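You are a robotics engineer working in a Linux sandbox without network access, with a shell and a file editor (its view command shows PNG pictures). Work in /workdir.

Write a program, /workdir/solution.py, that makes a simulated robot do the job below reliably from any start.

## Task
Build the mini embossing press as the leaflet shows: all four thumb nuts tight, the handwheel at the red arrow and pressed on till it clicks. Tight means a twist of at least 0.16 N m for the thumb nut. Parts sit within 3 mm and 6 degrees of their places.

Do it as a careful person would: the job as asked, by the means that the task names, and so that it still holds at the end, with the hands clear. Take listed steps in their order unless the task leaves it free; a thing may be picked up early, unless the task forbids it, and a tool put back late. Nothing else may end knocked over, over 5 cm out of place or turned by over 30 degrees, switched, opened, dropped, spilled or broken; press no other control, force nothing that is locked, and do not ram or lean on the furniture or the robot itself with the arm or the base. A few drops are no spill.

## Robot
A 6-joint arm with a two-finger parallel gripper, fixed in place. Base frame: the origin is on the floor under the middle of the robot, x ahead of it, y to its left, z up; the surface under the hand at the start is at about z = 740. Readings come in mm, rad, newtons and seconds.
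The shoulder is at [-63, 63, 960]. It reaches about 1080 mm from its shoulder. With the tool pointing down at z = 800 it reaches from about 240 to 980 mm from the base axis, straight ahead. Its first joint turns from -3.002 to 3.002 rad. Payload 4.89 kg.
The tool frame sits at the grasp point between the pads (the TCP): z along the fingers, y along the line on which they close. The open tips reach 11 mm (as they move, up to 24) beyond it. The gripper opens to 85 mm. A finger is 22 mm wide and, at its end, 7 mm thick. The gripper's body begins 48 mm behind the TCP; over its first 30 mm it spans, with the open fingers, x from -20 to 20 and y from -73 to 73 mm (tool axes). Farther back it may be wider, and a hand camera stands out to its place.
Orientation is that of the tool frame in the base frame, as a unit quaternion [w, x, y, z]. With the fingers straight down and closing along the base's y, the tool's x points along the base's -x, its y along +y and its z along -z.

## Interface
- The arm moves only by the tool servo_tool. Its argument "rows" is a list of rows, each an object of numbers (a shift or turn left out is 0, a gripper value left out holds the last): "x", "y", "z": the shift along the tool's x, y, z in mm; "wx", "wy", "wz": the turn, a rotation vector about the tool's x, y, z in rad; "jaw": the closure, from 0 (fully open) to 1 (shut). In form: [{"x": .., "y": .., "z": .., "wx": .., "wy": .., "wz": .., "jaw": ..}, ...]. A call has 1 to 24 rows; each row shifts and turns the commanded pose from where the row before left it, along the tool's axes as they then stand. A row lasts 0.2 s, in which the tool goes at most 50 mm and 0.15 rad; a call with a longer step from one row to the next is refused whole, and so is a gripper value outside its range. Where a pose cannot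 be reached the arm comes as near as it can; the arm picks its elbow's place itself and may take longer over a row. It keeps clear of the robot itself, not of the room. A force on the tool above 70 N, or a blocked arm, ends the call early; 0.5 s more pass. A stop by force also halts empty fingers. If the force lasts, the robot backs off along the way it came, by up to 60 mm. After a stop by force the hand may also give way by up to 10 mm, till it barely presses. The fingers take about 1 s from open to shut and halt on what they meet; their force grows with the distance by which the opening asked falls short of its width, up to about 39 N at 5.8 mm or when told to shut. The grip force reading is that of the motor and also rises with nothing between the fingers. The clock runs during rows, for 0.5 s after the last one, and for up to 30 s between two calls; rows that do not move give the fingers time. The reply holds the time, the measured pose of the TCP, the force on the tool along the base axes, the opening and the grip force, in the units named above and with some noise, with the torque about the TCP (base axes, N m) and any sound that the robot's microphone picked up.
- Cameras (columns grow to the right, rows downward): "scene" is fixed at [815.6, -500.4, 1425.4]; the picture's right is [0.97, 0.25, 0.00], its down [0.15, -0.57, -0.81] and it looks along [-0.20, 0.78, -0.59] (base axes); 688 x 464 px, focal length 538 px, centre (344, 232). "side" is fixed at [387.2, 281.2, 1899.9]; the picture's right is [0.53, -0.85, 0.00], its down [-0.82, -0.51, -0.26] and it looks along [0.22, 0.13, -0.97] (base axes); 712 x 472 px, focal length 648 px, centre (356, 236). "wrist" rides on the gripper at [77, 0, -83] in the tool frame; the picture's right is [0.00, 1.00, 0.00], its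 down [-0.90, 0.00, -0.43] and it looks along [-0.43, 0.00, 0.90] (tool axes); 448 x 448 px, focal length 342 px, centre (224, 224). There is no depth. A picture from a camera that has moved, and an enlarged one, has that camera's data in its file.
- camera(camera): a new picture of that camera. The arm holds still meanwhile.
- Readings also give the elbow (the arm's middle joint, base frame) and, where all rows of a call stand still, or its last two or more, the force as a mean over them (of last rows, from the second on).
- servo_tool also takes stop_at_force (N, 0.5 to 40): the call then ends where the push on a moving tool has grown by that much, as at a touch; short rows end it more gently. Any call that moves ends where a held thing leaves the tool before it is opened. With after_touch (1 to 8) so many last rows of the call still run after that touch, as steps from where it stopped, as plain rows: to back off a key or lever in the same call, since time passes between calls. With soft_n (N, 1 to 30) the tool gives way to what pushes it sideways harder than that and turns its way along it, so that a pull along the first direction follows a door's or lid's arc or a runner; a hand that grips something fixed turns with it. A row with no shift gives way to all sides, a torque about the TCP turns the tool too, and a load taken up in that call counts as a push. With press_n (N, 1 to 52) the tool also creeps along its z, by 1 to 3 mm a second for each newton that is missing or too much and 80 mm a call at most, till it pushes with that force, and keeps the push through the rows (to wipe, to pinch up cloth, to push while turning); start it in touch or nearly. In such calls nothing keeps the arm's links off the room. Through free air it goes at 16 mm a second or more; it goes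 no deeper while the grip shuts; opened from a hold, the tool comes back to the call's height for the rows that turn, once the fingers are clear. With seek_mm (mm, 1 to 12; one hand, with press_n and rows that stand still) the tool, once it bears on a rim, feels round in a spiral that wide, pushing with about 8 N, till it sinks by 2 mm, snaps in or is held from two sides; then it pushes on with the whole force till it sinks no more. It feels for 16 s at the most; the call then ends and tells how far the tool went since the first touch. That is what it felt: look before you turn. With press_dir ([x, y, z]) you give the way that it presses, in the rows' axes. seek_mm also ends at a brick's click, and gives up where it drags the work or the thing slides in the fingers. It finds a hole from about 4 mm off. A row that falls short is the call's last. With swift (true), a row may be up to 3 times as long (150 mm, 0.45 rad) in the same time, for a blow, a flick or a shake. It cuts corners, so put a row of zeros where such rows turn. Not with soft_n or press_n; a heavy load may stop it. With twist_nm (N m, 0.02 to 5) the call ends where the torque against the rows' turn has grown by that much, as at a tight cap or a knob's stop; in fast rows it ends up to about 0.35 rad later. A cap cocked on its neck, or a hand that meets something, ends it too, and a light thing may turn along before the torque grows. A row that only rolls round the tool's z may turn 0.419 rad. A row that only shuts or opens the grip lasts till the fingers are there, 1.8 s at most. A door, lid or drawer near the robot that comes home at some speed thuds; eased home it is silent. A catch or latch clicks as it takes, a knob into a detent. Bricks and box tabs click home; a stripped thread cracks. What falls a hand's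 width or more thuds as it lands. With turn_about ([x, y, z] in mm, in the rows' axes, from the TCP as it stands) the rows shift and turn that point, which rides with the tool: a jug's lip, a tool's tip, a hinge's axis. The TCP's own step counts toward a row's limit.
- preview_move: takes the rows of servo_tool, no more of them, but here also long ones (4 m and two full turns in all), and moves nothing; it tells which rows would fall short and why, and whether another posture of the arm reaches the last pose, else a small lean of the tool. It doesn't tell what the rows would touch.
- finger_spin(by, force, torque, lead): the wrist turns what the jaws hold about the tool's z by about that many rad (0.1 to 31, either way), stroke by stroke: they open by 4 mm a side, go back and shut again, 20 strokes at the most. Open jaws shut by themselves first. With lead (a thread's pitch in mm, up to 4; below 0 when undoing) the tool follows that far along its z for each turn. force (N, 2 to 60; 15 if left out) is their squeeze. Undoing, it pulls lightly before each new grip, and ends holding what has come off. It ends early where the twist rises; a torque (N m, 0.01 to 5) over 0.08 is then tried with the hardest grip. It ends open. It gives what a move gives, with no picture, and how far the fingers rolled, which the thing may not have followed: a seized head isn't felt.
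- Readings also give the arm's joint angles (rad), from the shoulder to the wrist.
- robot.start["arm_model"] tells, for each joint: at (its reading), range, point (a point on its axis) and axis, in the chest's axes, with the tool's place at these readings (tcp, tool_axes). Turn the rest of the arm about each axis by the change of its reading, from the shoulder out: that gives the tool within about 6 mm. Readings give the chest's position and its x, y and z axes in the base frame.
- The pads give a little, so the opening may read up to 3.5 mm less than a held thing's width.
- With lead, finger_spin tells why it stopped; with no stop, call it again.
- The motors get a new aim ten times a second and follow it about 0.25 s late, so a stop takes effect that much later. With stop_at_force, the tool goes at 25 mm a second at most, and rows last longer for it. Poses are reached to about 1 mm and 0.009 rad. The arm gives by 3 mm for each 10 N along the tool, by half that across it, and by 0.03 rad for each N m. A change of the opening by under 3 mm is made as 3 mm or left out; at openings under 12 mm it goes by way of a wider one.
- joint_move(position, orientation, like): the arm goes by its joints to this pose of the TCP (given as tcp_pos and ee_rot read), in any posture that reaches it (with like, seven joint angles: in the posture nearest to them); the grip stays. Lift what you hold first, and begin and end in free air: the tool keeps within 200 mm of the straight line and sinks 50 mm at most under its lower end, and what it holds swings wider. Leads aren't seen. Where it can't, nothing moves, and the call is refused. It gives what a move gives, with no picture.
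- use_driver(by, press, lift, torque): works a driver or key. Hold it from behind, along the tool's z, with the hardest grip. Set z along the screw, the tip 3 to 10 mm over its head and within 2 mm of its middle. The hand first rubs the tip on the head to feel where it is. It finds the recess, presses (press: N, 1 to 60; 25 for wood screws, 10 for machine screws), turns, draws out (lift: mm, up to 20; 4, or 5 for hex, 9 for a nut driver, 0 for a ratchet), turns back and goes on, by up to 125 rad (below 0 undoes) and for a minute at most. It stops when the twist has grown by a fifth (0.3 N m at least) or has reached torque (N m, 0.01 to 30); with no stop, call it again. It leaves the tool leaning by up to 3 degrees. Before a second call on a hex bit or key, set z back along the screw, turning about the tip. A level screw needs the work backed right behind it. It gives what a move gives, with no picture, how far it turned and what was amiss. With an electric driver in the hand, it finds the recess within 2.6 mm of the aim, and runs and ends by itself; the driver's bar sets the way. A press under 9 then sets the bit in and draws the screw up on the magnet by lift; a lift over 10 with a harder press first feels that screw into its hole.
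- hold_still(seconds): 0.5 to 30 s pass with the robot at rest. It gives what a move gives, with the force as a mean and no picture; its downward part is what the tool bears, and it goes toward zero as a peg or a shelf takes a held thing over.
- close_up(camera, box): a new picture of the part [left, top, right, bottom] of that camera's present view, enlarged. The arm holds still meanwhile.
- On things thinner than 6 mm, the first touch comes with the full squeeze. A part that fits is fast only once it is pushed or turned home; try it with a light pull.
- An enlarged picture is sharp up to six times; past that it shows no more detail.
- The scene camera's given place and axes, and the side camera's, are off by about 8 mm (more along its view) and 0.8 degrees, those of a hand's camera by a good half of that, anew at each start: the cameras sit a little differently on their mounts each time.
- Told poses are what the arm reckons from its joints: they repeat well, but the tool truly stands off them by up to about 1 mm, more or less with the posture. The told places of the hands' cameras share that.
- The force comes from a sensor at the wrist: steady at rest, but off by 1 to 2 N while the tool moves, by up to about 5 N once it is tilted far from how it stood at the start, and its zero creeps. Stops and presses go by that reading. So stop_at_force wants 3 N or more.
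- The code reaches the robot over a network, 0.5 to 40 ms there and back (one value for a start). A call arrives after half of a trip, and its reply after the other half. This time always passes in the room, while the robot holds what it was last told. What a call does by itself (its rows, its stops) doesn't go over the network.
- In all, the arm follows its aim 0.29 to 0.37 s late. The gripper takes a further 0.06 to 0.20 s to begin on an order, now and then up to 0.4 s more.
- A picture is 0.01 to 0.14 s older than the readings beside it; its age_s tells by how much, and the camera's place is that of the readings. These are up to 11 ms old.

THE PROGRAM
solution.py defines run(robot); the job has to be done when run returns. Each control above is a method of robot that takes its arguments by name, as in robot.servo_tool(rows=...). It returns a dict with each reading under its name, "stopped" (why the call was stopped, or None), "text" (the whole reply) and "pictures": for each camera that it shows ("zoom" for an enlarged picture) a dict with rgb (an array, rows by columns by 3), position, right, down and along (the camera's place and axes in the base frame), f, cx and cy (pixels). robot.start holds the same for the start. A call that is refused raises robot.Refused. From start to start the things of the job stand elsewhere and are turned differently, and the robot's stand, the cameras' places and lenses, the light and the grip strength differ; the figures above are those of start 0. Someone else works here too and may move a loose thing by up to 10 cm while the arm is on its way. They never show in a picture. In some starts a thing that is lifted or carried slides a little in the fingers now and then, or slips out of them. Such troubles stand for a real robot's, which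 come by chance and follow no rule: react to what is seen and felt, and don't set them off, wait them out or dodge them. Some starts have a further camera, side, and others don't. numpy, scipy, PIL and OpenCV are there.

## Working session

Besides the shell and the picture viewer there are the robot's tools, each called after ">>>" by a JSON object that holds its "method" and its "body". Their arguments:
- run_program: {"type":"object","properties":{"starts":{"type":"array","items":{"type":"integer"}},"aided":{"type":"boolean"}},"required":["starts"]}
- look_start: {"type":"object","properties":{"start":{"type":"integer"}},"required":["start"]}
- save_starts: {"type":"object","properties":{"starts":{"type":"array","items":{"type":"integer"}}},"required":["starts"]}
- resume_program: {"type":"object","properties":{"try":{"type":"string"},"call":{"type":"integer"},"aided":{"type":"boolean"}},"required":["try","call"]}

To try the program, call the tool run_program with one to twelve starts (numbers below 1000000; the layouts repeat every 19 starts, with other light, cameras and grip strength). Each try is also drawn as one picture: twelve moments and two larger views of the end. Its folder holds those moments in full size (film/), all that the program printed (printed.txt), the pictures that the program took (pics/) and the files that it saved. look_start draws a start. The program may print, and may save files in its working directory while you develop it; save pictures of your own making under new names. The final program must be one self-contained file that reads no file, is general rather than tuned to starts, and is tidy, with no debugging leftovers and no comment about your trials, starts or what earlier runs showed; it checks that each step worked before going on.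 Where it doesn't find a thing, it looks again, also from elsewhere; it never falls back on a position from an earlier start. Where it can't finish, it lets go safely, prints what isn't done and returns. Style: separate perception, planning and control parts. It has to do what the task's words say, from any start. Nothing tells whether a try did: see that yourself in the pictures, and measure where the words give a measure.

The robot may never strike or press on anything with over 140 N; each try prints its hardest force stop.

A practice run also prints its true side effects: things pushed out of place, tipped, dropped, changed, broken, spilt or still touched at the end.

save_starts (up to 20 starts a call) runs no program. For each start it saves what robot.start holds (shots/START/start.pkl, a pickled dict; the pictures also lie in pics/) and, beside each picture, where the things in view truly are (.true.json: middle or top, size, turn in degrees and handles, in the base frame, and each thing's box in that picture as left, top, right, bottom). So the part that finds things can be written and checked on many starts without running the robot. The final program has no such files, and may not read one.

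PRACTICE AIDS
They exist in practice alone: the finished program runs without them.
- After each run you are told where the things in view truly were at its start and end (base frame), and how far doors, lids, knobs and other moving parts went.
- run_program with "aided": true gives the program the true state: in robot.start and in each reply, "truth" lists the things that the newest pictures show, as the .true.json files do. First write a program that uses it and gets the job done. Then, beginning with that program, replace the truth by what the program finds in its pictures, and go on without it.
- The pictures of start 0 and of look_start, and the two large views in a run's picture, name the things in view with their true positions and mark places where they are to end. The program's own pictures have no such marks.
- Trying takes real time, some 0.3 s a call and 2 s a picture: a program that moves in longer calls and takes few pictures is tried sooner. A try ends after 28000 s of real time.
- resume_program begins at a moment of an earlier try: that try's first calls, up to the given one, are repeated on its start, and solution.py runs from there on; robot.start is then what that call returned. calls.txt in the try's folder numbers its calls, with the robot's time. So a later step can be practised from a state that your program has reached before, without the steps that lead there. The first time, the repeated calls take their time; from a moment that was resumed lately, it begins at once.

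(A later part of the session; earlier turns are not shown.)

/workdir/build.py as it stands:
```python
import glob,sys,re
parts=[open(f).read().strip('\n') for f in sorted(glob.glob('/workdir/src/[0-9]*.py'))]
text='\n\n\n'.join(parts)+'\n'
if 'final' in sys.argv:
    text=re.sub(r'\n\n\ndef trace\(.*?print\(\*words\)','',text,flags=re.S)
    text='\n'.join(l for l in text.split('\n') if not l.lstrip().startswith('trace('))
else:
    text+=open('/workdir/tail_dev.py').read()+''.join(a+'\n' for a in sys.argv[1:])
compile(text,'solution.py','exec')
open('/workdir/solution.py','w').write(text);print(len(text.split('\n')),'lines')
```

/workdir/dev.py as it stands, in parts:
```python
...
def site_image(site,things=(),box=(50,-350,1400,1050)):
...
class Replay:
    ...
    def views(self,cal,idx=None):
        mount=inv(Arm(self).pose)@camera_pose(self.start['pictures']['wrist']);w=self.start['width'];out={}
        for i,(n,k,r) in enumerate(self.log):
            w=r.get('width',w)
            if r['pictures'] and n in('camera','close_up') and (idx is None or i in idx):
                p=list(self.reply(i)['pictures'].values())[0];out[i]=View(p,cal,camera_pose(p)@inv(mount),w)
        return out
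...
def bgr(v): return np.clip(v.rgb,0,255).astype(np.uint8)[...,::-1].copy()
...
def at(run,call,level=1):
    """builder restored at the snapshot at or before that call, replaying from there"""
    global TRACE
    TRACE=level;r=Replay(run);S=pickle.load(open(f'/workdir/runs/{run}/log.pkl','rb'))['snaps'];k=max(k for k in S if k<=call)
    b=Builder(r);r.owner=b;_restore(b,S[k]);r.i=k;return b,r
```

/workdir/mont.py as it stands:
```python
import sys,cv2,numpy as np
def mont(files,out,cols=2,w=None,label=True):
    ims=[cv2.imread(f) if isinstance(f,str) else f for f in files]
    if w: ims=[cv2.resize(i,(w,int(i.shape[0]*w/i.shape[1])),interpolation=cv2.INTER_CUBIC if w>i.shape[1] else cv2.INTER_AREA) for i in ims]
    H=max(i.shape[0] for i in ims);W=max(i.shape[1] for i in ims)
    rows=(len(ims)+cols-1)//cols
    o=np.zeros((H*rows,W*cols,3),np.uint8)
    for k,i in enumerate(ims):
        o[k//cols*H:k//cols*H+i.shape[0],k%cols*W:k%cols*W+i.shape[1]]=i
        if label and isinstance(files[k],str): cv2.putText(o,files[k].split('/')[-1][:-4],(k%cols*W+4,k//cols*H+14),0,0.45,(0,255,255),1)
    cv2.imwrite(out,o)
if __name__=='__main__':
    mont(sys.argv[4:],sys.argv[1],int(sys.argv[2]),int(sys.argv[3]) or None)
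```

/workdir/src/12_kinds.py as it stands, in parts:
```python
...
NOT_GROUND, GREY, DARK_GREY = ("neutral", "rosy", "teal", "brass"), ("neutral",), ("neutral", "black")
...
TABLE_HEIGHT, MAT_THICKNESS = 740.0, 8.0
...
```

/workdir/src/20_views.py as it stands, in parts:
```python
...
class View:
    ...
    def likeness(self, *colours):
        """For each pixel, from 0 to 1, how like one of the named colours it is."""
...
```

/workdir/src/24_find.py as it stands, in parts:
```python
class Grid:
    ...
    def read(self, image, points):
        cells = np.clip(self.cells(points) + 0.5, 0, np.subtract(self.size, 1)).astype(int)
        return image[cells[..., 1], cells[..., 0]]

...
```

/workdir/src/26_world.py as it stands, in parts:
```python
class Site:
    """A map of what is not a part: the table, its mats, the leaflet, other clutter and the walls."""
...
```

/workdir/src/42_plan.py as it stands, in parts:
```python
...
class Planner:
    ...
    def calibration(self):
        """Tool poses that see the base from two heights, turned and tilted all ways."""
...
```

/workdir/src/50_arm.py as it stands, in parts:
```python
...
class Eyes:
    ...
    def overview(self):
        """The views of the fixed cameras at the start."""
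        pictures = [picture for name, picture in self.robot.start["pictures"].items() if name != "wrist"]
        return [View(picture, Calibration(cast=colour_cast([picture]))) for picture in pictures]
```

>>> {"method": "run_program", "body": {"starts": [128,129,130,131,132,133,134,135,136,137]}}

```text
start 128: the program ran to its end; ended at 1732 s after 625 calls; force stops 0; side effects: none; picture: runs/032_start128/film.png
truly, at the start (base frame, mm): press base middle [613.0, 419.0, 801.0], turned -14.0 degrees; foot bearing middle [383.0, 521.0, 765.0], turned 133.0 degrees; foot bearing middle [429.0, 516.0, 765.0], turned -45.0 degrees; double bearing middle [145.0, 469.0, 749.0], turned 36.0 degrees; double bearing middle [390.0, 728.0, 757.0], turned 57.0 degrees; bearing cap middle [337.0, 400.0, 757.0], turned 115.0 degrees; bearing cap middle [450.0, 638.0, 749.0], turned 65.0 degrees; long drive roller middle [632.0, 45.0, 763.0], turned 45.0 degrees; short idle roller middle [662.0, 96.0, 763.0], turned 45.0 degrees; feed table middle [750.0, 269.0, 779.0], turned -45.0 degrees; feed table middle [984.0, 299.0, 771.0], turned -64.0 degrees; handle plate middle [686.0, 177.0, 776.0], turned -45.0 degrees; thumb nut middle [199.0, 523.0, 755.0], turned 90.0 degrees; thumb nut middle [232.0, 571.0, 755.0], turned -135.0 degrees; thumb nut middle [296.0, 600.0, 755.0], turned 91.0 degrees; thumb nut middle [322.0, 662.0, 755.0], turned -135.0 degrees
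truly, at the end (base frame, mm): press base middle [612.0, 419.0, 801.0], turned -125.0 degrees; foot bearing middle [575.0, 365.0, 773.0], turned 56.0 degrees; foot bearing middle [650.0, 474.0, 773.0], turned -125.0 degrees; double bearing middle [650.0, 474.0, 807.0], turned 55.0 degrees; double bearing middle [575.0, 365.0, 807.0], turned 55.0 degrees; bearing cap middle [650.0, 474.0, 833.0], turned 55.0 degrees; bearing cap middle [575.0, 365.0, 833.0], turned -124.0 degrees; long drive roller middle [605.0, 408.0, 789.0], turned 145.0 degrees; short idle roller middle [613.0, 420.0, 823.0], turned 145.0 degrees; feed table middle [575.0, 445.0, 787.0], turned -125.0 degrees; feed table middle [649.0, 393.0, 787.0], turned 55.0 degrees; handle plate middle [613.0, 420.0, 860.0], turned -125.0 degrees; thumb nut middle [597.0, 350.0, 856.0], turned 148.0 degrees; thumb nut middle [672.0, 458.0, 856.0], turned -62.0 degrees; thumb nut middle [628.0, 489.0, 856.0], turned 148.0 degrees; thumb nut middle [553.0, 380.0, 856.0], turned 55.0 degrees
The press is built.

start 129: the program ran to its end; ended at 2624 s after 1014 calls; force stops 0; side effects: none; picture: runs/032_start129/film.png
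truly, at the start (base frame, mm): press base middle [688.0, 474.0, 801.0], turned -42.0 degrees; foot bearing middle [401.0, 492.0, 765.0], turned -10.0 degrees; foot bearing middle [569.0, 554.0, 765.0], turned 12.0 degrees; double bearing middle [436.0, 561.0, 765.0], turned 48.0 degrees; double bearing middle [474.0, 629.0, 765.0], turned 154.0 degrees; bearing cap middle [321.0, 457.0, 755.0], turned -167.0 degrees; bearing cap middle [470.0, 750.0, 749.0], turned 45.0 degrees; long drive roller middle [736.0, 65.0, 763.0], turned 49.0 degrees; short idle roller middle [762.0, 118.0, 763.0], turned 49.0 degrees; feed table middle [794.0, 333.0, 779.0], turned -46.0 degrees; feed table middle [980.0, 249.0, 776.0], turned 58.0 degrees; handle plate middle [774.0, 222.0, 776.0], turned -45.0 degrees; thumb nut middle [274.0, 560.0, 755.0], turned 177.0 degrees; thumb nut middle [338.0, 607.0, 755.0], turned -135.0 degrees; thumb nut middle [383.0, 652.0, 755.0], turned -135.0 degrees; thumb nut middle [428.0, 697.0, 755.0], turned -135.0 degrees
truly, at the end (base frame, mm): press base middle [686.0, 485.0, 801.0], turned -132.0 degrees; foot bearing middle [730.0, 533.0, 773.0], turned -132.0 degrees; foot bearing middle [641.0, 436.0, 773.0], turned 48.0 degrees; double bearing middle [641.0, 436.0, 807.0], turned 47.0 degrees; double bearing middle [731.0, 534.0, 807.0], turned 48.0 degrees; bearing cap middle [731.0, 534.0, 833.0], turned -133.0 degrees; bearing cap middle [641.0, 435.0, 833.0], turned 48.0 degrees; long drive roller middle [676.0, 474.0, 789.0], turned 138.0 degrees; short idle roller middle [686.0, 485.0, 823.0], turned 138.0 degrees; feed table middle [653.0, 515.0, 787.0], turned -133.0 degrees; feed table middle [719.0, 455.0, 787.0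], turned 48.0 degrees; handle plate middle [686.0, 485.0, 860.0], turned -132.0 degrees; thumb nut middle [274.0, 560.0, 755.0], turned 177.0 degrees; thumb nut middle [750.0, 516.0, 856.0], turned -132.0 degrees; thumb nut middle [621.0, 454.0, 856.0], turned 100.0 degrees; thumb nut middle [710.0, 552.0, 856.0], turned -72.0 degrees
Setback: no foot bearing is in sight.
Setback: there is no better place for the base.
Setback: there is no better place for the base.
Setback: there is no better place for the base.
Setback: there is no better place for the base.
Setback: there is no better place for the base.
Setback: there is no better place for the base.
Setback: there is no better place for the base.
Setback: there is no better place for the base.
Setback: the part slipped out of the fingers.
Setback: the part slipped out of the fingers.
Setback: the thumb nut is not where it was.
Setback: no thumb nut is in sight.
Setback: no thumb nut is in sight.
Setback: no thumb nut is in sight.
Setback: the thumb nut is not where it was.
Setback: no thumb nut is in sight.
Setback: no thumb nut is in sight.
Setback: the thumb nut is not where it was.
Setback: no thumb nut is in sight.
Stopped: the thumb nut could not be fitted.
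Not fitted: 1 x thumb nut, 1 x handwheel.

start 130: the program ran to its end; ended at 1730 s after 607 calls; force stops 0; side effects: none; picture: runs/032_start130/film.png
truly, at the start (base frame, mm): press base middle [671.0, 424.0, 801.0], turned -125.0 degrees; foot bearing middle [433.0, 455.0, 765.0], turned -153.0 degrees; foot bearing middle [525.0, 531.0, 765.0], turned 60.0 degrees; double bearing middle [331.0, 440.0, 765.0], turned 92.0 degrees; double bearing middle [592.0, 614.0, 757.0], turned -24.0 degrees; bearing cap middle [387.0, 360.0, 757.0], turned -1.0 degrees; bearing cap middle [494.0, 638.0, 755.0], turned 176.0 degrees; long drive roller middle [683.0, 48.0, 763.0], turned 44.0 degrees; short idle roller middle [714.0, 99.0, 763.0], turned 44.0 degrees; feed table middle [772.0, 306.0, 779.0], turned -114.0 degrees; feed table middle [949.0, 165.0, 779.0], turned -114.0 degrees; handle plate middle [739.0, 179.0, 776.0], turned -46.0 degrees; thumb nut middle [249.0, 452.0, 752.0], turned 144.0 degrees; thumb nut middle [303.0, 571.0, 755.0], turned -135.0 degrees; thumb nut middle [355.0, 658.0, 755.0], turned 148.0 degrees; thumb nut middle [411.0, 675.0, 755.0], turned 150.0 degrees
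truly, at the end (base frame, mm): press base middle [671.0, 424.0, 801.0], turned -125.0 degrees; foot bearing middle [709.0, 479.0, 773.0], turned -125.0 degrees; foot bearing middle [634.0, 370.0, 773.0], turned 55.0 degrees; double bearing middle [709.0, 478.0, 807.0], turned 55.0 degrees; double bearing middle [634.0, 370.0, 807.0], turned -125.0 degrees; bearing cap middle [633.0, 369.0, 833.0], turned 55.0 degrees; bearing cap middle [709.0, 478.0, 833.0], turned -126.0 degrees; long drive roller middle [663.0, 413.0, 789.0], turned 145.0 degrees; short idle roller middle [671.0, 424.0, 823.0], turned 145.0 degrees; feed table middle [634.0, 449.0, 787.0], turned -125.0 degrees; feed table middle [708.0, 398.0, 787.0], turned -125.0 degrees; handle plate middle [671.0, 424.0, 860.0], turned -125.0 degrees; thumb nut middle [655.0, 354.0, 856.0], turned -91.0 degrees; thumb nut middle [731.0, 462.0, 856.0], turned 26.0 degrees; thumb nut middle [611.0, 385.0, 856.0], turned -35.0 degrees; thumb nut middle [687.0, 493.0, 856.0], turned -5.0 degrees
Setback: the thumb nut is not where it was.
Setback: the part slipped out of the fingers.
Setback: the part slipped out of the fingers.
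The feed table has left its seat.
Not fitted: 1 x feed table.

start 131: the program ran to its end; ended at 1605 s after 566 calls; force stops 0; side effects: none; picture: runs/032_start131/film.png
truly, at the start (base frame, mm): press base middle [706.0, 397.0, 801.0], turned -44.0 degrees; foot bearing middle [438.0, 385.0, 765.0], turned -45.0 degrees; foot bearing middle [614.0, 499.0, 763.0], turned -107.0 degrees; double bearing middle [406.0, 479.0, 765.0], turned 170.0 degrees; double bearing middle [576.0, 570.0, 762.0], turned -28.0 degrees; bearing cap middle [382.0, 328.0, 755.0], turned 25.0 degrees; bearing cap middle [517.0, 682.0, 749.0], turned 112.0 degrees; long drive roller middle [738.0, 10.0, 763.0], turned 45.0 degrees; short idle roller middle [768.0, 61.0, 763.0], turned 45.0 degrees; feed table middle [803.0, 271.0, 779.0], turned -53.0 degrees; feed table middle [991.0, 185.0, 775.0], turned -1.0 degrees; handle plate middle [792.0, 142.0, 776.0], turned -45.0 degrees; thumb nut middle [296.0, 477.0, 755.0], turned 158.0 degrees; thumb nut middle [313.0, 548.0, 755.0], turned -23.0 degrees; thumb nut middle [402.0, 577.0, 755.0], turned -156.0 degrees; thumb nut middle [428.0, 627.0, 755.0], turned -135.0 degrees
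truly, at the end (base frame, mm): press base middle [707.0, 398.0, 801.0], turned -134.0 degrees; foot bearing middle [754.0, 445.0, 773.0], turned -134.0 degrees; foot bearing middle [661.0, 351.0, 773.0], turned -134.0 degrees; double bearing middle [661.0, 351.0, 807.0], turned 46.0 degrees; double bearing middle [754.0, 445.0, 807.0], turned -134.0 degrees; bearing cap middle [661.0, 350.0, 833.0], turned 47.0 degrees; bearing cap middle [753.0, 445.0, 833.0], turned 45.0 degrees; long drive roller middle [698.0, 388.0, 789.0], turned 136.0 degrees; short idle roller middle [708.0, 398.0, 823.0], turned 136.0 degrees; feed table middle [675.0, 430.0, 787.0], turned -134.0 degrees; feed table middle [740.0, 366.0, 787.0], turned 46.0 degrees; handle plate middle [707.0, 398.0, 860.0], turned -134.0 degrees; thumb nut middle [773.0, 426.0, 856.0], turned 19.0 degrees; thumb nut middle [680.0, 332.0, 856.0], turned -12.0 degrees; thumb nut middle [734.0, 464.0, 856.0], turned 137.0 degrees; thumb nut middle [642.0, 369.0, 856.0], turned -104.0 degrees
The press is built.

start 132: the program ran to its end; ended at 1789 s after 680 calls; force stops 0; side effects: none; picture: runs/032_start132/film.png
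truly, at the start (base frame, mm): press base middle [711.0, 494.0, 801.0], turned -154.0 degrees; foot bearing middle [296.0, 544.0, 765.0], turned -58.0 degrees; foot bearing middle [517.0, 590.0, 765.0], turned 53.0 degrees; double bearing middle [328.0, 502.0, 765.0], turned 119.0 degrees; double bearing middle [553.0, 659.0, 749.0], turned -135.0 degrees; bearing cap middle [359.0, 613.0, 757.0], turned -129.0 degrees; bearing cap middle [487.0, 737.0, 754.0], turned 155.0 degrees; long drive roller middle [703.0, 116.0, 763.0], turned 45.0 degrees; short idle roller middle [733.0, 167.0, 763.0], turned 45.0 degrees; feed table middle [820.0, 339.0, 779.0], turned -45.0 degrees; feed table middle [1068.0, 331.0, 771.0], turned 120.0 degrees; handle plate middle [757.0, 247.0, 776.0], turned -45.0 degrees; thumb nut middle [208.0, 567.0, 749.0], turned -34.0 degrees; thumb nut middle [256.0, 585.0, 755.0], turned -66.0 degrees; thumb nut middle [348.0, 687.0, 755.0], turned -135.0 degrees; thumb nut middle [393.0, 733.0, 755.0], turned -135.0 degrees
truly, at the end (base frame, mm): press base middle [700.0, 494.0, 801.0], turned -154.0 degrees; foot bearing middle [760.0, 523.0, 773.0], turned 26.0 degrees; foot bearing middle [641.0, 465.0, 773.0], turned -154.0 degrees; double bearing middle [640.0, 465.0, 807.0], turned -154.0 degrees; double bearing middle [760.0, 523.0, 807.0], turned -154.0 degrees; bearing cap middle [641.0, 465.0, 833.0], turned -154.0 degrees; bearing cap middle [759.0, 523.0, 833.0], turned 26.0 degrees; long drive roller middle [688.0, 488.0, 789.0], turned 116.0 degrees; short idle roller middle [701.0, 494.0, 823.0], turned 116.0 degrees; feed table middle [680.0, 535.0, 787.0], turned -154.0 degrees; feed table middle [720.0, 454.0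, 787.0], turned 26.0 degrees; handle plate middle [701.0, 494.0, 860.0], turned -154.0 degrees; thumb nut middle [771.0, 499.0, 856.0], turned -59.0 degrees; thumb nut middle [652.0, 441.0, 856.0], turned 8.0 degrees; thumb nut middle [747.0, 547.0, 856.0], turned -120.0 degrees; thumb nut middle [629.0, 490.0, 856.0], turned -31.0 degrees
Setback: the part slipped out of the fingers.
Setback: the part slipped out of the fingers.
Setback: the part slipped out of the fingers.
The press is built.

start 133: the program ran to its end; ended at 1621 s after 583 calls; force stops 0; side effects: none; picture: runs/032_start133/film.png
truly, at the start (base frame, mm): press base middle [682.0, 397.0, 801.0], turned 69.0 degrees; foot bearing middle [486.0, 443.0, 765.0], turned -64.0 degrees; foot bearing middle [570.0, 516.0, 765.0], turned -45.0 degrees; double bearing middle [325.0, 420.0, 749.0], turned -135.0 degrees; double bearing middle [527.0, 559.0, 765.0], turned -45.0 degrees; bearing cap middle [463.0, 535.0, 757.0], turned -135.0 degrees; bearing cap middle [598.0, 632.0, 753.0], turned -65.0 degrees; long drive roller middle [753.0, 36.0, 763.0], turned 49.0 degrees; short idle roller middle [779.0, 89.0, 763.0], turned 49.0 degrees; feed table middle [833.0, 290.0, 779.0], turned -170.0 degrees; feed table middle [1047.0, 321.0, 771.0], turned -102.0 degrees; handle plate middle [798.0, 171.0, 776.0], turned -41.0 degrees; thumb nut middle [353.0, 528.0, 755.0], turned -152.0 degrees; thumb nut middle [373.0, 571.0, 755.0], turned -135.0 degrees; thumb nut middle [418.0, 617.0, 755.0], turned -135.0 degrees; thumb nut middle [482.0, 673.0, 755.0], turned 48.0 degrees
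truly, at the end (base frame, mm): press base middle [681.0, 398.0, 801.0], turned -151.0 degrees; foot bearing middle [739.0, 431.0, 773.0], turned -151.0 degrees; foot bearing middle [624.0, 366.0, 773.0], turned -151.0 degrees; double bearing middle [624.0, 366.0, 807.0], turned -151.0 degrees; double bearing middle [739.0, 430.0, 807.0], turned -151.0 degrees; bearing cap middle [739.0, 430.0, 833.0], turned -151.0 degrees; bearing cap middle [623.0, 366.0, 833.0], turned -151.0 degrees; long drive roller middle [669.0, 392.0, 789.0], turned 119.0 degrees; short idle roller middle [682.0, 398.0, 823.0], turned 119.0 degrees; feed table middle [703.0, 358.0, 787.0], turned -151.0 degrees; feed table middle [659.0, 437.0, 787.0], turned -151.0 degrees; handle plate middle [681.0, 398.0, 860.0], turned -151.0 degrees; thumb nut middle [610.0, 389.0, 856.0], turned -88.0 degrees; thumb nut middle [726.0, 454.0, 856.0], turned 151.0 degrees; thumb nut middle [637.0, 342.0, 856.0], turned -89.0 degrees; thumb nut middle [752.0, 407.0, 856.0], turned 122.0 degrees
The press is built.

start 134: the program ran to its end; ended at 1658 s after 578 calls; force stops 0; side effects: none; picture: runs/032_start134/film.png
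truly, at the start (base frame, mm): press base middle [670.0, 483.0, 801.0], turned -74.0 degrees; foot bearing middle [403.0, 530.0, 765.0], turned 130.0 degrees; foot bearing middle [534.0, 622.0, 765.0], turned -45.0 degrees; double bearing middle [353.0, 579.0, 765.0], turned 50.0 degrees; double bearing middle [611.0, 701.0, 761.0], turned 165.0 degrees; bearing cap middle [259.0, 586.0, 754.0], turned -113.0 degrees; bearing cap middle [475.0, 700.0, 757.0], turned -65.0 degrees; long drive roller middle [738.0, 152.0, 763.0], turned 45.0 degrees; short idle roller middle [768.0, 203.0, 763.0], turned 45.0 degrees; feed table middle [871.0, 358.0, 779.0], turned 102.0 degrees; feed table middle [1010.0, 289.0, 778.0], turned 16.0 degrees; handle plate middle [792.0, 283.0, 776.0], turned -45.0 degrees; thumb nut middle [286.0, 664.0, 755.0], turned 15.0 degrees; thumb nut middle [348.0, 673.0, 755.0], turned 40.0 degrees; thumb nut middle [421.0, 728.0, 755.0], turned 76.0 degrees; thumb nut middle [555.0, 743.0, 747.0], turned -172.0 degrees
truly, at the end (base frame, mm): press base middle [670.0, 483.0, 801.0], turned -124.0 degrees; foot bearing middle [707.0, 539.0, 773.0], turned 56.0 degrees; foot bearing middle [634.0, 429.0, 773.0], turned -124.0 degrees; double bearing middle [707.0, 538.0, 807.0], turned 56.0 degrees; double bearing middle [633.0, 428.0, 807.0], turned -124.0 degrees; bearing cap middle [633.0, 428.0, 833.0], turned -124.0 degrees; bearing cap middle [707.0, 538.0, 833.0], turned -125.0 degrees; long drive roller middle [662.0, 472.0, 789.0], turned 146.0 degrees; short idle roller middle [670.0, 484.0, 823.0], turned 146.0 degrees; feed table middle [632.0, 508.0, 787.0], turned 56.0 degrees; feed table middle [707.0, 458.0, 787.0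], turned 56.0 degrees; handle plate middle [669.0, 483.0, 860.0], turned -124.0 degrees; thumb nut middle [655.0, 413.0, 856.0], turned 60.0 degrees; thumb nut middle [729.0, 523.0, 856.0], turned -150.0 degrees; thumb nut middle [611.0, 444.0, 856.0], turned 122.0 degrees; thumb nut middle [684.0, 553.0, 856.0], turned -175.0 degrees
The press is built.

start 135: the program ran to its end; ended at 1625 s after 578 calls; force stops 0; side effects: none; picture: runs/032_start135/film.png
truly, at the start (base frame, mm): press base middle [758.0, 346.0, 801.0], turned -119.0 degrees; foot bearing middle [492.0, 334.0, 765.0], turned 164.0 degrees; foot bearing middle [616.0, 469.0, 765.0], turned 60.0 degrees; double bearing middle [367.0, 356.0, 765.0], turned 96.0 degrees; double bearing middle [528.0, 488.0, 765.0], turned -45.0 degrees; bearing cap middle [451.0, 468.0, 757.0], turned -52.0 degrees; bearing cap middle [441.0, 576.0, 757.0], turned -136.0 degrees; long drive roller middle [774.0, -25.0, 763.0], turned 45.0 degrees; short idle roller middle [803.0, 26.0, 763.0], turned 45.0 degrees; feed table middle [891.0, 198.0, 779.0], turned -45.0 degrees; feed table middle [1026.0, 112.0, 779.0], turned -172.0 degrees; handle plate middle [827.0, 106.0, 776.0], turned -45.0 degrees; thumb nut middle [328.0, 455.0, 755.0], turned -135.0 degrees; thumb nut middle [356.0, 523.0, 755.0], turned -17.0 degrees; thumb nut middle [404.0, 548.0, 755.0], turned 103.0 degrees; thumb nut middle [557.0, 660.0, 747.0], turned 80.0 degrees
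truly, at the end (base frame, mm): press base middle [758.0, 346.0, 801.0], turned -129.0 degrees; foot bearing middle [799.0, 399.0, 773.0], turned 51.0 degrees; foot bearing middle [717.0, 295.0, 773.0], turned 51.0 degrees; double bearing middle [799.0, 399.0, 807.0], turned 51.0 degrees; double bearing middle [717.0, 296.0, 807.0], turned -129.0 degrees; bearing cap middle [800.0, 398.0, 833.0], turned -129.0 degrees; bearing cap middle [717.0, 295.0, 833.0], turned -129.0 degrees; long drive roller middle [750.0, 336.0, 789.0], turned 141.0 degrees; short idle roller middle [758.0, 347.0, 823.0], turned 141.0 degrees; feed table middle [723.0, 374.0, 787.0], turned -129.0 degrees; feed table middle [793.0, 318.0, 787.0], turned -129.0 degrees; handle plate middle [758.0, 347.0, 860.0], turned -129.0 degrees; thumb nut middle [738.0, 278.0, 856.0], turned -73.0 degrees; thumb nut middle [778.0, 415.0, 856.0], turned 55.0 degrees; thumb nut middle [820.0, 381.0, 856.0], turned 114.0 degrees; thumb nut middle [695.0, 312.0, 856.0], turned 124.0 degrees
The press is built.

start 136: the program ran to its end; ended at 711 s after 330 calls; force stops 0; side effects: none; picture: runs/032_start136/film.png
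truly, at the start (base frame, mm): press base middle [571.0, 442.0, 801.0], turned 27.0 degrees; foot bearing middle [397.0, 486.0, 765.0], turned 147.0 degrees; foot bearing middle [505.0, 594.0, 757.0], turned -130.0 degrees; double bearing middle [242.0, 370.0, 749.0], turned -118.0 degrees; double bearing middle [412.0, 670.0, 762.0], turned 125.0 degrees; bearing cap middle [323.0, 484.0, 757.0], turned -31.0 degrees; bearing cap middle [322.0, 636.0, 757.0], turned -151.0 degrees; long drive roller middle [620.0, 41.0, 763.0], turned 45.0 degrees; short idle roller middle [650.0, 92.0, 763.0], turned 45.0 degrees; feed table middle [736.0, 265.0, 779.0], turned -45.0 degrees; feed table middle [1001.0, 309.0, 771.0], turned -119.0 degrees; handle plate middle [673.0, 173.0, 776.0], turned -45.0 degrees; thumb nut middle [158.0, 494.0, 755.0], turned 34.0 degrees; thumb nut middle [246.0, 560.0, 755.0], turned -159.0 degrees; thumb nut middle [277.0, 617.0, 755.0], turned -135.0 degrees; thumb nut middle [347.0, 695.0, 755.0], turned 82.0 degrees
truly, at the end (base frame, mm): press base middle [570.0, 442.0, 801.0], turned -43.0 degrees; foot bearing middle [619.0, 397.0, 773.0], turned 137.0 degrees; foot bearing middle [522.0, 487.0, 773.0], turned -43.0 degrees; double bearing middle [242.0, 370.0, 749.0], turned -118.0 degrees; double bearing middle [412.0, 670.0, 762.0], turned 125.0 degrees; bearing cap middle [323.0, 484.0, 757.0], turned -31.0 degrees; bearing cap middle [322.0, 636.0, 757.0], turned -151.0 degrees; long drive roller middle [582.0, 432.0, 789.0], turned -133.0 degrees; short idle roller middle [649.0, 92.0, 763.0], turned 45.0 degrees; feed table middle [539.0, 409.0, 787.0], turned 137.0 degrees; feed table middle [1094.0, 360.0, 771.0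], turned -100.0 degrees; handle plate middle [673.0, 173.0, 776.0], turned -45.0 degrees; thumb nut middle [158.0, 494.0, 755.0], turned 34.0 degrees; thumb nut middle [246.0, 560.0, 755.0], turned -159.0 degrees; thumb nut middle [277.0, 617.0, 755.0], turned -135.0 degrees; thumb nut middle [347.0, 695.0, 755.0], turned 82.0 degrees
Setback: the feed table is not where it was.
Setback: the feed table cannot be taken as it lies.
Setback: the feed table cannot be taken as it lies.
Setback: the feed table cannot be taken as it lies.
Setback: there is no free route.
Setback: there is no free route.
Setback: the feed table cannot be taken as it lies.
Setback: the feed table cannot be taken as it lies.
Setback: the feed table cannot be taken as it lies.
Stopped: the feed table could not be fitted.
Not fitted: 1 x feed table, 2 x double bearing, 1 x short idle roller, 2 x bearing cap, 1 x handle plate, 4 x thumb nut, 1 x handwheel.

start 137: the program ran to its end; ended at 1752 s after 602 calls; force stops 0; side effects: none; picture: runs/032_start137/film.png
truly, at the start (base frame, mm): press base middle [499.0, 425.0, 801.0], turned -44.0 degrees; foot bearing middle [261.0, 436.0, 765.0], turned -107.0 degrees; foot bearing middle [414.0, 589.0, 765.0], turned 14.0 degrees; double bearing middle [246.0, 556.0, 765.0], turned -93.0 degrees; double bearing middle [470.0, 673.0, 757.0], turned 138.0 degrees; bearing cap middle [159.0, 483.0, 756.0], turned 115.0 degrees; bearing cap middle [303.0, 646.0, 757.0], turned -43.0 degrees; long drive roller middle [572.0, 71.0, 763.0], turned 44.0 degrees; short idle roller middle [602.0, 121.0, 763.0], turned 44.0 degrees; feed table middle [665.0, 328.0, 779.0], turned 101.0 degrees; feed table middle [965.0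, 316.0, 771.0], turned 83.0 degrees; handle plate middle [628.0, 201.0, 776.0], turned -46.0 degrees; thumb nut middle [128.0, 528.0, 755.0], turned 161.0 degrees; thumb nut middle [192.0, 613.0, 755.0], turned -133.0 degrees; thumb nut middle [236.0, 660.0, 755.0], turned -133.0 degrees; thumb nut middle [300.0, 724.0, 755.0], turned -159.0 degrees
truly, at the end (base frame, mm): press base middle [486.0, 425.0, 801.0], turned -44.0 degrees; foot bearing middle [534.0, 379.0, 773.0], turned -44.0 degrees; foot bearing middle [438.0, 471.0, 773.0], turned 136.0 degrees; double bearing middle [439.0, 472.0, 807.0], turned -44.0 degrees; double bearing middle [533.0, 379.0, 807.0], turned 135.0 degrees; bearing cap middle [439.0, 472.0, 833.0], turned -44.0 degrees; bearing cap middle [534.0, 379.0, 833.0], turned 135.0 degrees; long drive roller middle [496.0, 416.0, 789.0], turned -134.0 degrees; short idle roller middle [486.0, 425.0, 823.0], turned 46.0 degrees; feed table middle [455.0, 393.0, 787.0], turned -44.0 degrees; feed table middle [518.0, 458.0, 787.0], turned -44.0 degrees; handle plate middle [487.0, 425.0, 860.0], turned 136.0 degrees; thumb nut middle [515.0, 360.0, 856.0], turned -142.0 degrees; thumb nut middle [420.0, 452.0, 856.0], turned -36.0 degrees; thumb nut middle [552.0, 398.0, 856.0], turned -81.0 degrees; thumb nut middle [458.0, 491.0, 856.0], turned 132.0 degrees
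Setback: the part slipped out of the fingers.
The press is built.
```

```bash
cd /workdir && python build.py && ls runs/032_start129 && ls runs/032_start129/pics | wc -l
```

```text
2663 lines
calls.txt
film
film.png
pics
printed.txt
solution.py
738
```

>>> {"method": "run_program", "body": {"starts": [129,130,136]}}

```text
start 129: the program ran to its end; ended at 720 s after 286 calls; force stops 0; side effects: none; picture: runs/033_start129/film.png
truly, at the start (base frame, mm): press base middle [688.0, 474.0, 801.0], turned -42.0 degrees; foot bearing middle [401.0, 492.0, 765.0], turned -10.0 degrees; foot bearing middle [569.0, 554.0, 765.0], turned 12.0 degrees; double bearing middle [436.0, 561.0, 765.0], turned 48.0 degrees; double bearing middle [474.0, 629.0, 765.0], turned 154.0 degrees; bearing cap middle [321.0, 457.0, 755.0], turned -167.0 degrees; bearing cap middle [470.0, 750.0, 749.0], turned 45.0 degrees; long drive roller middle [736.0, 65.0, 763.0], turned 49.0 degrees; short idle roller middle [762.0, 118.0, 763.0], turned 49.0 degrees; feed table middle [794.0, 333.0, 779.0], turned -46.0 degrees; feed table middle [980.0, 249.0, 776.0], turned 58.0 degrees; handle plate middle [774.0, 222.0, 776.0], turned -45.0 degrees; thumb nut middle [274.0, 560.0, 755.0], turned 177.0 degrees; thumb nut middle [338.0, 607.0, 755.0], turned -135.0 degrees; thumb nut middle [383.0, 652.0, 755.0], turned -135.0 degrees; thumb nut middle [428.0, 697.0, 755.0], turned -135.0 degrees
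truly, at the end (base frame, mm): press base middle [687.0, 486.0, 801.0], turned -132.0 degrees; foot bearing middle [731.0, 535.0, 773.0], turned -132.0 degrees; foot bearing middle [643.0, 436.0, 773.0], turned -131.0 degrees; double bearing middle [436.0, 561.0, 765.0], turned 48.0 degrees; double bearing middle [474.0, 629.0, 765.0], turned 154.0 degrees; bearing cap middle [321.0, 457.0, 755.0], turned -167.0 degrees; bearing cap middle [470.0, 750.0, 749.0], turned 45.0 degrees; long drive roller middle [736.0, 65.0, 763.0], turned 49.0 degrees; short idle roller middle [762.0, 118.0, 763.0], turned 49.0 degrees; feed table middle [794.0, 333.0, 779.0], turned -46.0 degrees; feed table middle [980.0, 249.0, 776.0], turned 58.0 degrees; handle plate middle [774.0, 222.0, 776.0], turned -45.0 degrees; thumb nut middle [274.0, 560.0, 755.0], turned 177.0 degrees; thumb nut middle [338.0, 607.0, 755.0], turned -135.0 degrees; thumb nut middle [383.0, 652.0, 755.0], turned -135.0 degrees; thumb nut middle [428.0, 697.0, 755.0], turned -135.0 degrees
Setback: no foot bearing is in sight.
Setback: no long drive roller is in sight.
Setback: no long drive roller is in sight.
Setback: no long drive roller is in sight.
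Setback: no long drive roller is in sight.
Setback: no long drive roller is in sight.
Setback: no long drive roller is in sight.
Stopped: the long drive roller could not be fitted.
Not fitted: 1 x long drive roller, 2 x feed table, 2 x double bearing, 1 x short idle roller, 2 x bearing cap, 1 x handle plate, 4 x thumb nut, 1 x handwheel.
real s 686 cpu 352 calls 286 pictures 120

start 130: the program ran to its end; ended at 1585 s after 547 calls; force stops 0; side effects: none; picture: runs/033_start130/film.png
truly, at the start (base frame, mm): press base middle [671.0, 424.0, 801.0], turned -125.0 degrees; foot bearing middle [433.0, 455.0, 765.0], turned -153.0 degrees; foot bearing middle [525.0, 531.0, 765.0], turned 60.0 degrees; double bearing middle [331.0, 440.0, 765.0], turned 92.0 degrees; double bearing middle [592.0, 614.0, 757.0], turned -24.0 degrees; bearing cap middle [387.0, 360.0, 757.0], turned -1.0 degrees; bearing cap middle [494.0, 638.0, 755.0], turned 176.0 degrees; long drive roller middle [683.0, 48.0, 763.0], turned 44.0 degrees; short idle roller middle [714.0, 99.0, 763.0], turned 44.0 degrees; feed table middle [772.0, 306.0, 779.0], turned -114.0 degrees; feed table middle [949.0, 165.0, 779.0], turned -114.0 degrees; handle plate middle [739.0, 179.0, 776.0], turned -46.0 degrees; thumb nut middle [249.0, 452.0, 752.0], turned 144.0 degrees; thumb nut middle [303.0, 571.0, 755.0], turned -135.0 degrees; thumb nut middle [355.0, 658.0, 755.0], turned 148.0 degrees; thumb nut middle [411.0, 675.0, 755.0], turned 150.0 degrees
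truly, at the end (base frame, mm): press base middle [671.0, 424.0, 801.0], turned -125.0 degrees; foot bearing middle [709.0, 478.0, 773.0], turned -125.0 degrees; foot bearing middle [632.0, 370.0, 773.0], turned 55.0 degrees; double bearing middle [709.0, 479.0, 807.0], turned 55.0 degrees; double bearing middle [633.0, 370.0, 807.0], turned -125.0 degrees; bearing cap middle [633.0, 370.0, 833.0], turned 55.0 degrees; bearing cap middle [708.0, 477.0, 833.0], turned -125.0 degrees; long drive roller middle [663.0, 413.0, 789.0], turned 145.0 degrees; short idle roller middle [671.0, 424.0, 823.0], turned 145.0 degrees; feed table middle [634.0, 450.0, 787.0], turned -125.0 degrees; feed table middle [708.0, 398.0, 787.0], turned -125.0 degrees; handle plate middle [671.0, 424.0, 860.0], turned -125.0 degrees; thumb nut middle [655.0, 354.0, 856.0], turned 19.0 degrees; thumb nut middle [731.0, 462.0, 856.0], turned -103.0 degrees; thumb nut middle [611.0, 385.0, 856.0], turned -149.0 degrees; thumb nut middle [686.0, 493.0, 856.0], turned -163.0 degrees
The press is built.
real s 1457 cpu 120 calls 547 pictures 163

start 136: the program ran to its end; ended at 1802 s after 662 calls; force stops 0; side effects: none; picture: runs/033_start136/film.png
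truly, at the start (base frame, mm): press base middle [571.0, 442.0, 801.0], turned 27.0 degrees; foot bearing middle [397.0, 486.0, 765.0], turned 147.0 degrees; foot bearing middle [505.0, 594.0, 757.0], turned -130.0 degrees; double bearing middle [242.0, 370.0, 749.0], turned -118.0 degrees; double bearing middle [412.0, 670.0, 762.0], turned 125.0 degrees; bearing cap middle [323.0, 484.0, 757.0], turned -31.0 degrees; bearing cap middle [322.0, 636.0, 757.0], turned -151.0 degrees; long drive roller middle [620.0, 41.0, 763.0], turned 45.0 degrees; short idle roller middle [650.0, 92.0, 763.0], turned 45.0 degrees; feed table middle [736.0, 265.0, 779.0], turned -45.0 degrees; feed table middle [1001.0, 309.0, 771.0], turned -119.0 degrees; handle plate middle [673.0, 173.0, 776.0], turned -45.0 degrees; thumb nut middle [158.0, 494.0, 755.0], turned 34.0 degrees; thumb nut middle [246.0, 560.0, 755.0], turned -159.0 degrees; thumb nut middle [277.0, 617.0, 755.0], turned -135.0 degrees; thumb nut middle [347.0, 695.0, 755.0], turned 82.0 degrees
truly, at the end (base frame, mm): press base middle [571.0, 443.0, 801.0], turned -44.0 degrees; foot bearing middle [619.0, 398.0, 773.0], turned 136.0 degrees; foot bearing middle [522.0, 489.0, 773.0], turned -44.0 degrees; double bearing middle [618.0, 398.0, 807.0], turned 136.0 degrees; double bearing middle [522.0, 489.0, 807.0], turned 136.0 degrees; bearing cap middle [619.0, 398.0, 833.0], turned 135.0 degrees; bearing cap middle [522.0, 489.0, 833.0], turned 136.0 degrees; long drive roller middle [580.0, 434.0, 789.0], turned -134.0 degrees; short idle roller middle [571.0, 443.0, 823.0], turned 47.0 degrees; feed table middle [539.0, 410.0, 787.0], turned 137.0 degrees; feed table middle [601.0, 476.0, 787.0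], turned -44.0 degrees; handle plate middle [571.0, 443.0, 860.0], turned 136.0 degrees; thumb nut middle [600.0, 378.0, 856.0], turned 109.0 degrees; thumb nut middle [541.0, 508.0, 856.0], turned 138.0 degrees; thumb nut middle [637.0, 417.0, 856.0], turned 48.0 degrees; thumb nut middle [504.0, 469.0, 856.0], turned 139.0 degrees
Setback: the feed table does not sit as it should.
The press is built.
real s 1704 cpu 153 calls 662 pictures 199
```

```bash
cd /workdir && head -40 runs/033_start129/trace.txt | cut -c1-190; ls runs/032_start129/pics | head -8; head -5 runs/032_start129/calls.txt | cut -c1-250
```

```text
[22]   viewpoint skipped: there is no free route
[22]   viewpoint skipped: there is no free route
[45] calibrated 10 [-2.19 -7.36  5.42  0.2   0.64 -0.19] [687.5 474.6 740.2] -42.2
[63] found 9 missing ['foot bearing', 'long drive roller', 'short idle roller', 'bearing cap', 'handle plate', 'thumb nut', 'handwheel']
[67] moving the base by [  0.  12.   0.  -0.   0. -90.]
[71]   recheck [ 0.4  0.1 -0.1 -0.   0.  -0. ] 0.68
[73]   recheck [ 0.2 -0.  -0.1 -0.   0.  -0. ] 0.69
[74]   width 63.2 of 63.4
[79]    stop: stopped in row 10: the force on the tool changed by as much as was asked; the commanded pose now lies on the row's line, as far along as the tool got [688.2 488.8 778. ] [ -1.5
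[87] SNAP
[91] foot bearing [569. 555. 765.] [-0.  0.  1.] tilt 0 w 17.75 36 cost 1.8 fit [66.  0. 33.]
[95]   recheck [ 0.  -0.2  0.5 -0.  -0.2  0. ] 0.81
[97]   recheck [-0.   0.3 -0.2  0.  -0.1 -0.1] 0.86
[98]   width 18.1 of 17.75
[101]   hold [ 0.   -0.07  0.71 -0.15  0.29  0.2 ] 0.88
[105]   hold [-0.18 -0.01  0.02  0.08 -0.03 -0.04] 0.9
[105]   base 1665 [ 0.44 -0.1   0.08  0.02 -0.03 -0.08] 0.67
[108]   hold [ 0.1  -0.02 -0.04  0.05  0.14 -0.02] 0.91
[108]   base 1493 [-0.07 -0.05 -0.2  -0.01 -0.01  0.03] 0.71
[109]    stop: stopped in row 22: the force on the tool changed by as much as was asked; the commanded pose now lies on the row's line, as far along as the tool got [642.  438.5 892.5] [0.6 
[110]   hold [ 0.02 -0.03 -0.04  0.08 -0.01  0.05] 0.88
[110]   slide short 91.8 force [0.6 0.1 0.9] off [-0.1  0.2 91.8 -0.1  0.  -0.1]
[112]    stop: stopped in row 11: the force on the tool changed by as much as was asked; the commanded pose now lies on the row's line, as far along as the tool got [642.9 437.5 800.2] [-0.4
[112]   slide short -0.5 force [-0.4 -0.8  5. ] off [ 0.4 -0.2 -0.5  0.3  0.2  0.1]
[116]   sits [ 0.2  0.6 -0.5 -0.7  0.   0.5] 0.89 base [ 0.3 -0.  -0.2 -0.1]
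[116] SNAP
Setback: no foot bearing is in sight.
[146]   astray long drive roller []
[146]   astray short idle roller []
[146]   astray bearing cap []
[146]   astray handle plate []
[146]   astray handwheel []
[146] sought; missing ['long drive roller', 'short idle roller', 'bearing cap', 'handle plate', 'handwheel']
[146] SNAP
[150] foot bearing [401. 492. 765.] [-0.01 -0.    1.  ] tilt 0 w 17.75 36 cost 1.8 fit [-66.   0.  33.]
[153]   recheck [-0.2 -0.1  0.4 -0.   0.4 -0. ] 0.93
[155]   recheck [ 0.  -0.1 -0.  -0.  -0.1 -0.1] 0.9
[156]   width 18.1 of 17.75
[159]   hold [ 0.14 -0.08  0.03 -0.1   0.02  0.14] 0.89
[164]   hold [-0.1  -0.03  0.06 -0.04  0.2   0.02] 0.93
000_scene.json
000_scene.png
000_side.json
000_side.png
000_wrist.json
000_wrist.png
002_wrist.json
002_wrist.png
1 4.3 s servo_tool
2 4.3 s camera
3 6.3 s servo_tool
4 6.3 s camera
5 8.2 s servo_tool
```

View /workdir/runs/033_start129/film.png

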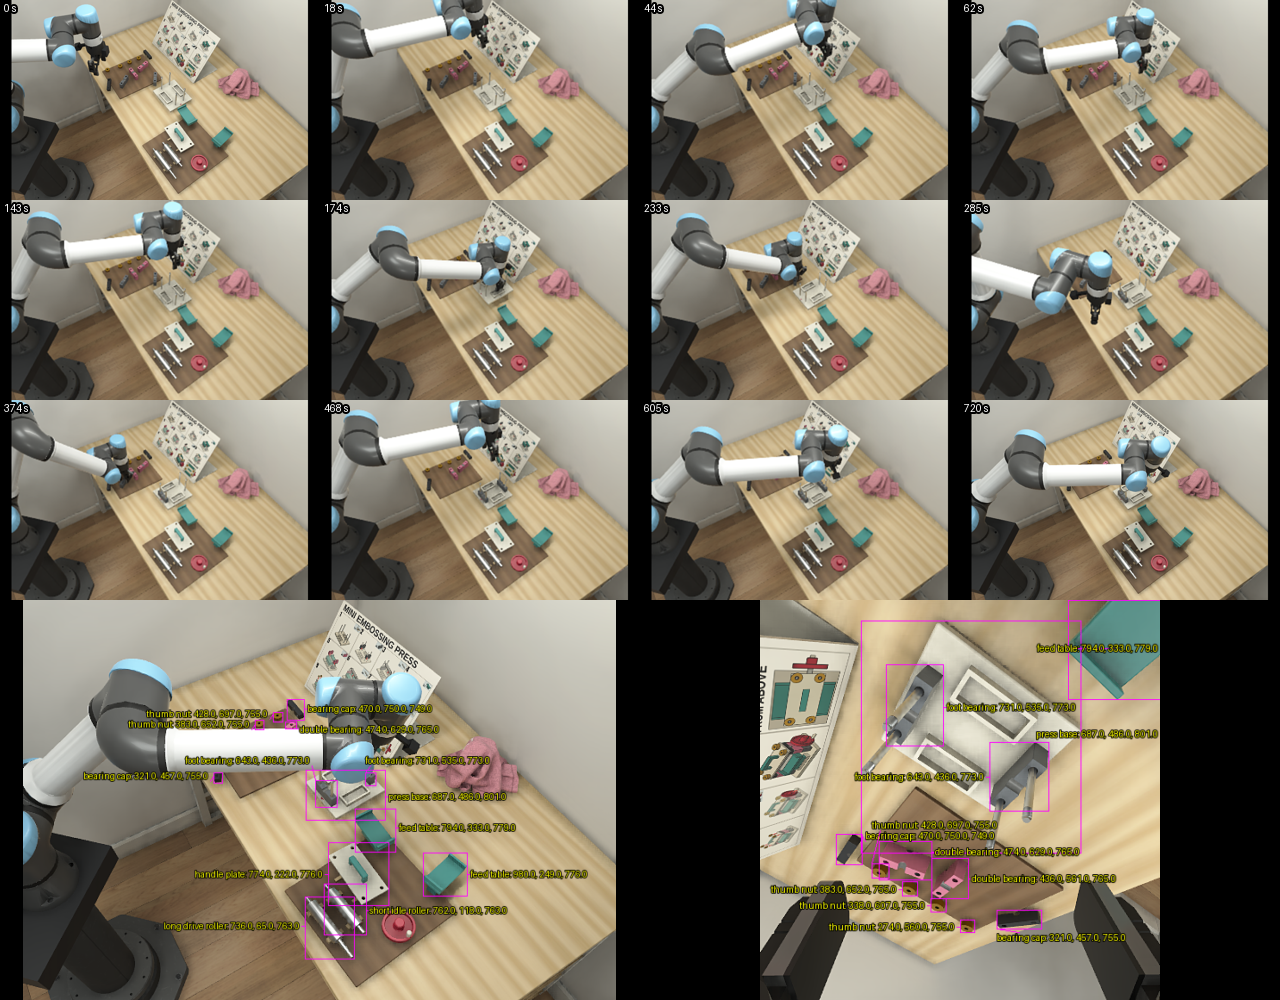

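```bash
cd /workdir && cat > t61.py <<'EOF'
exec(open('dev.py').read())
run='033_start129'
b,r=at(run,63)
print(b.eyes.calibration.cast, b.world.site.extent)
V=r.views(b.eyes.calibration,set(range(0,24)))
print(list(V))
site0=Site(b.eyes.overview(),[],TABLE_HEIGHT)
ims=[site_image(site0),site_image(b.world.site,b.world.things)]
row1=np.hstack([cv2.resize(i,(600,620)) for i in ims])
vs=list(V.values())
t=[np.vstack([cv2.resize(bgr(v),(150,150)),cv2.resize(np.dstack([v.likeness(*NOT_GROUND),v.likeness('wood'),v.likeness('mat')])*255,(150,150)).astype(np.uint8)]) for v in vs]
t+= [np.zeros_like(t[0])]*(16-len(t))
cv2.imwrite('v/a.png',np.vstack([row1,np.hstack(t[:8]),np.hstack(t[8:16])]))
EOF
python t61.py
```

```text
[-0.12  0.  ] (array([817., 600.], dtype=float32), np.float32(669.0))
[1, 3, 5, 7, 9, 11, 13, 15, 17, 19, 21]
```

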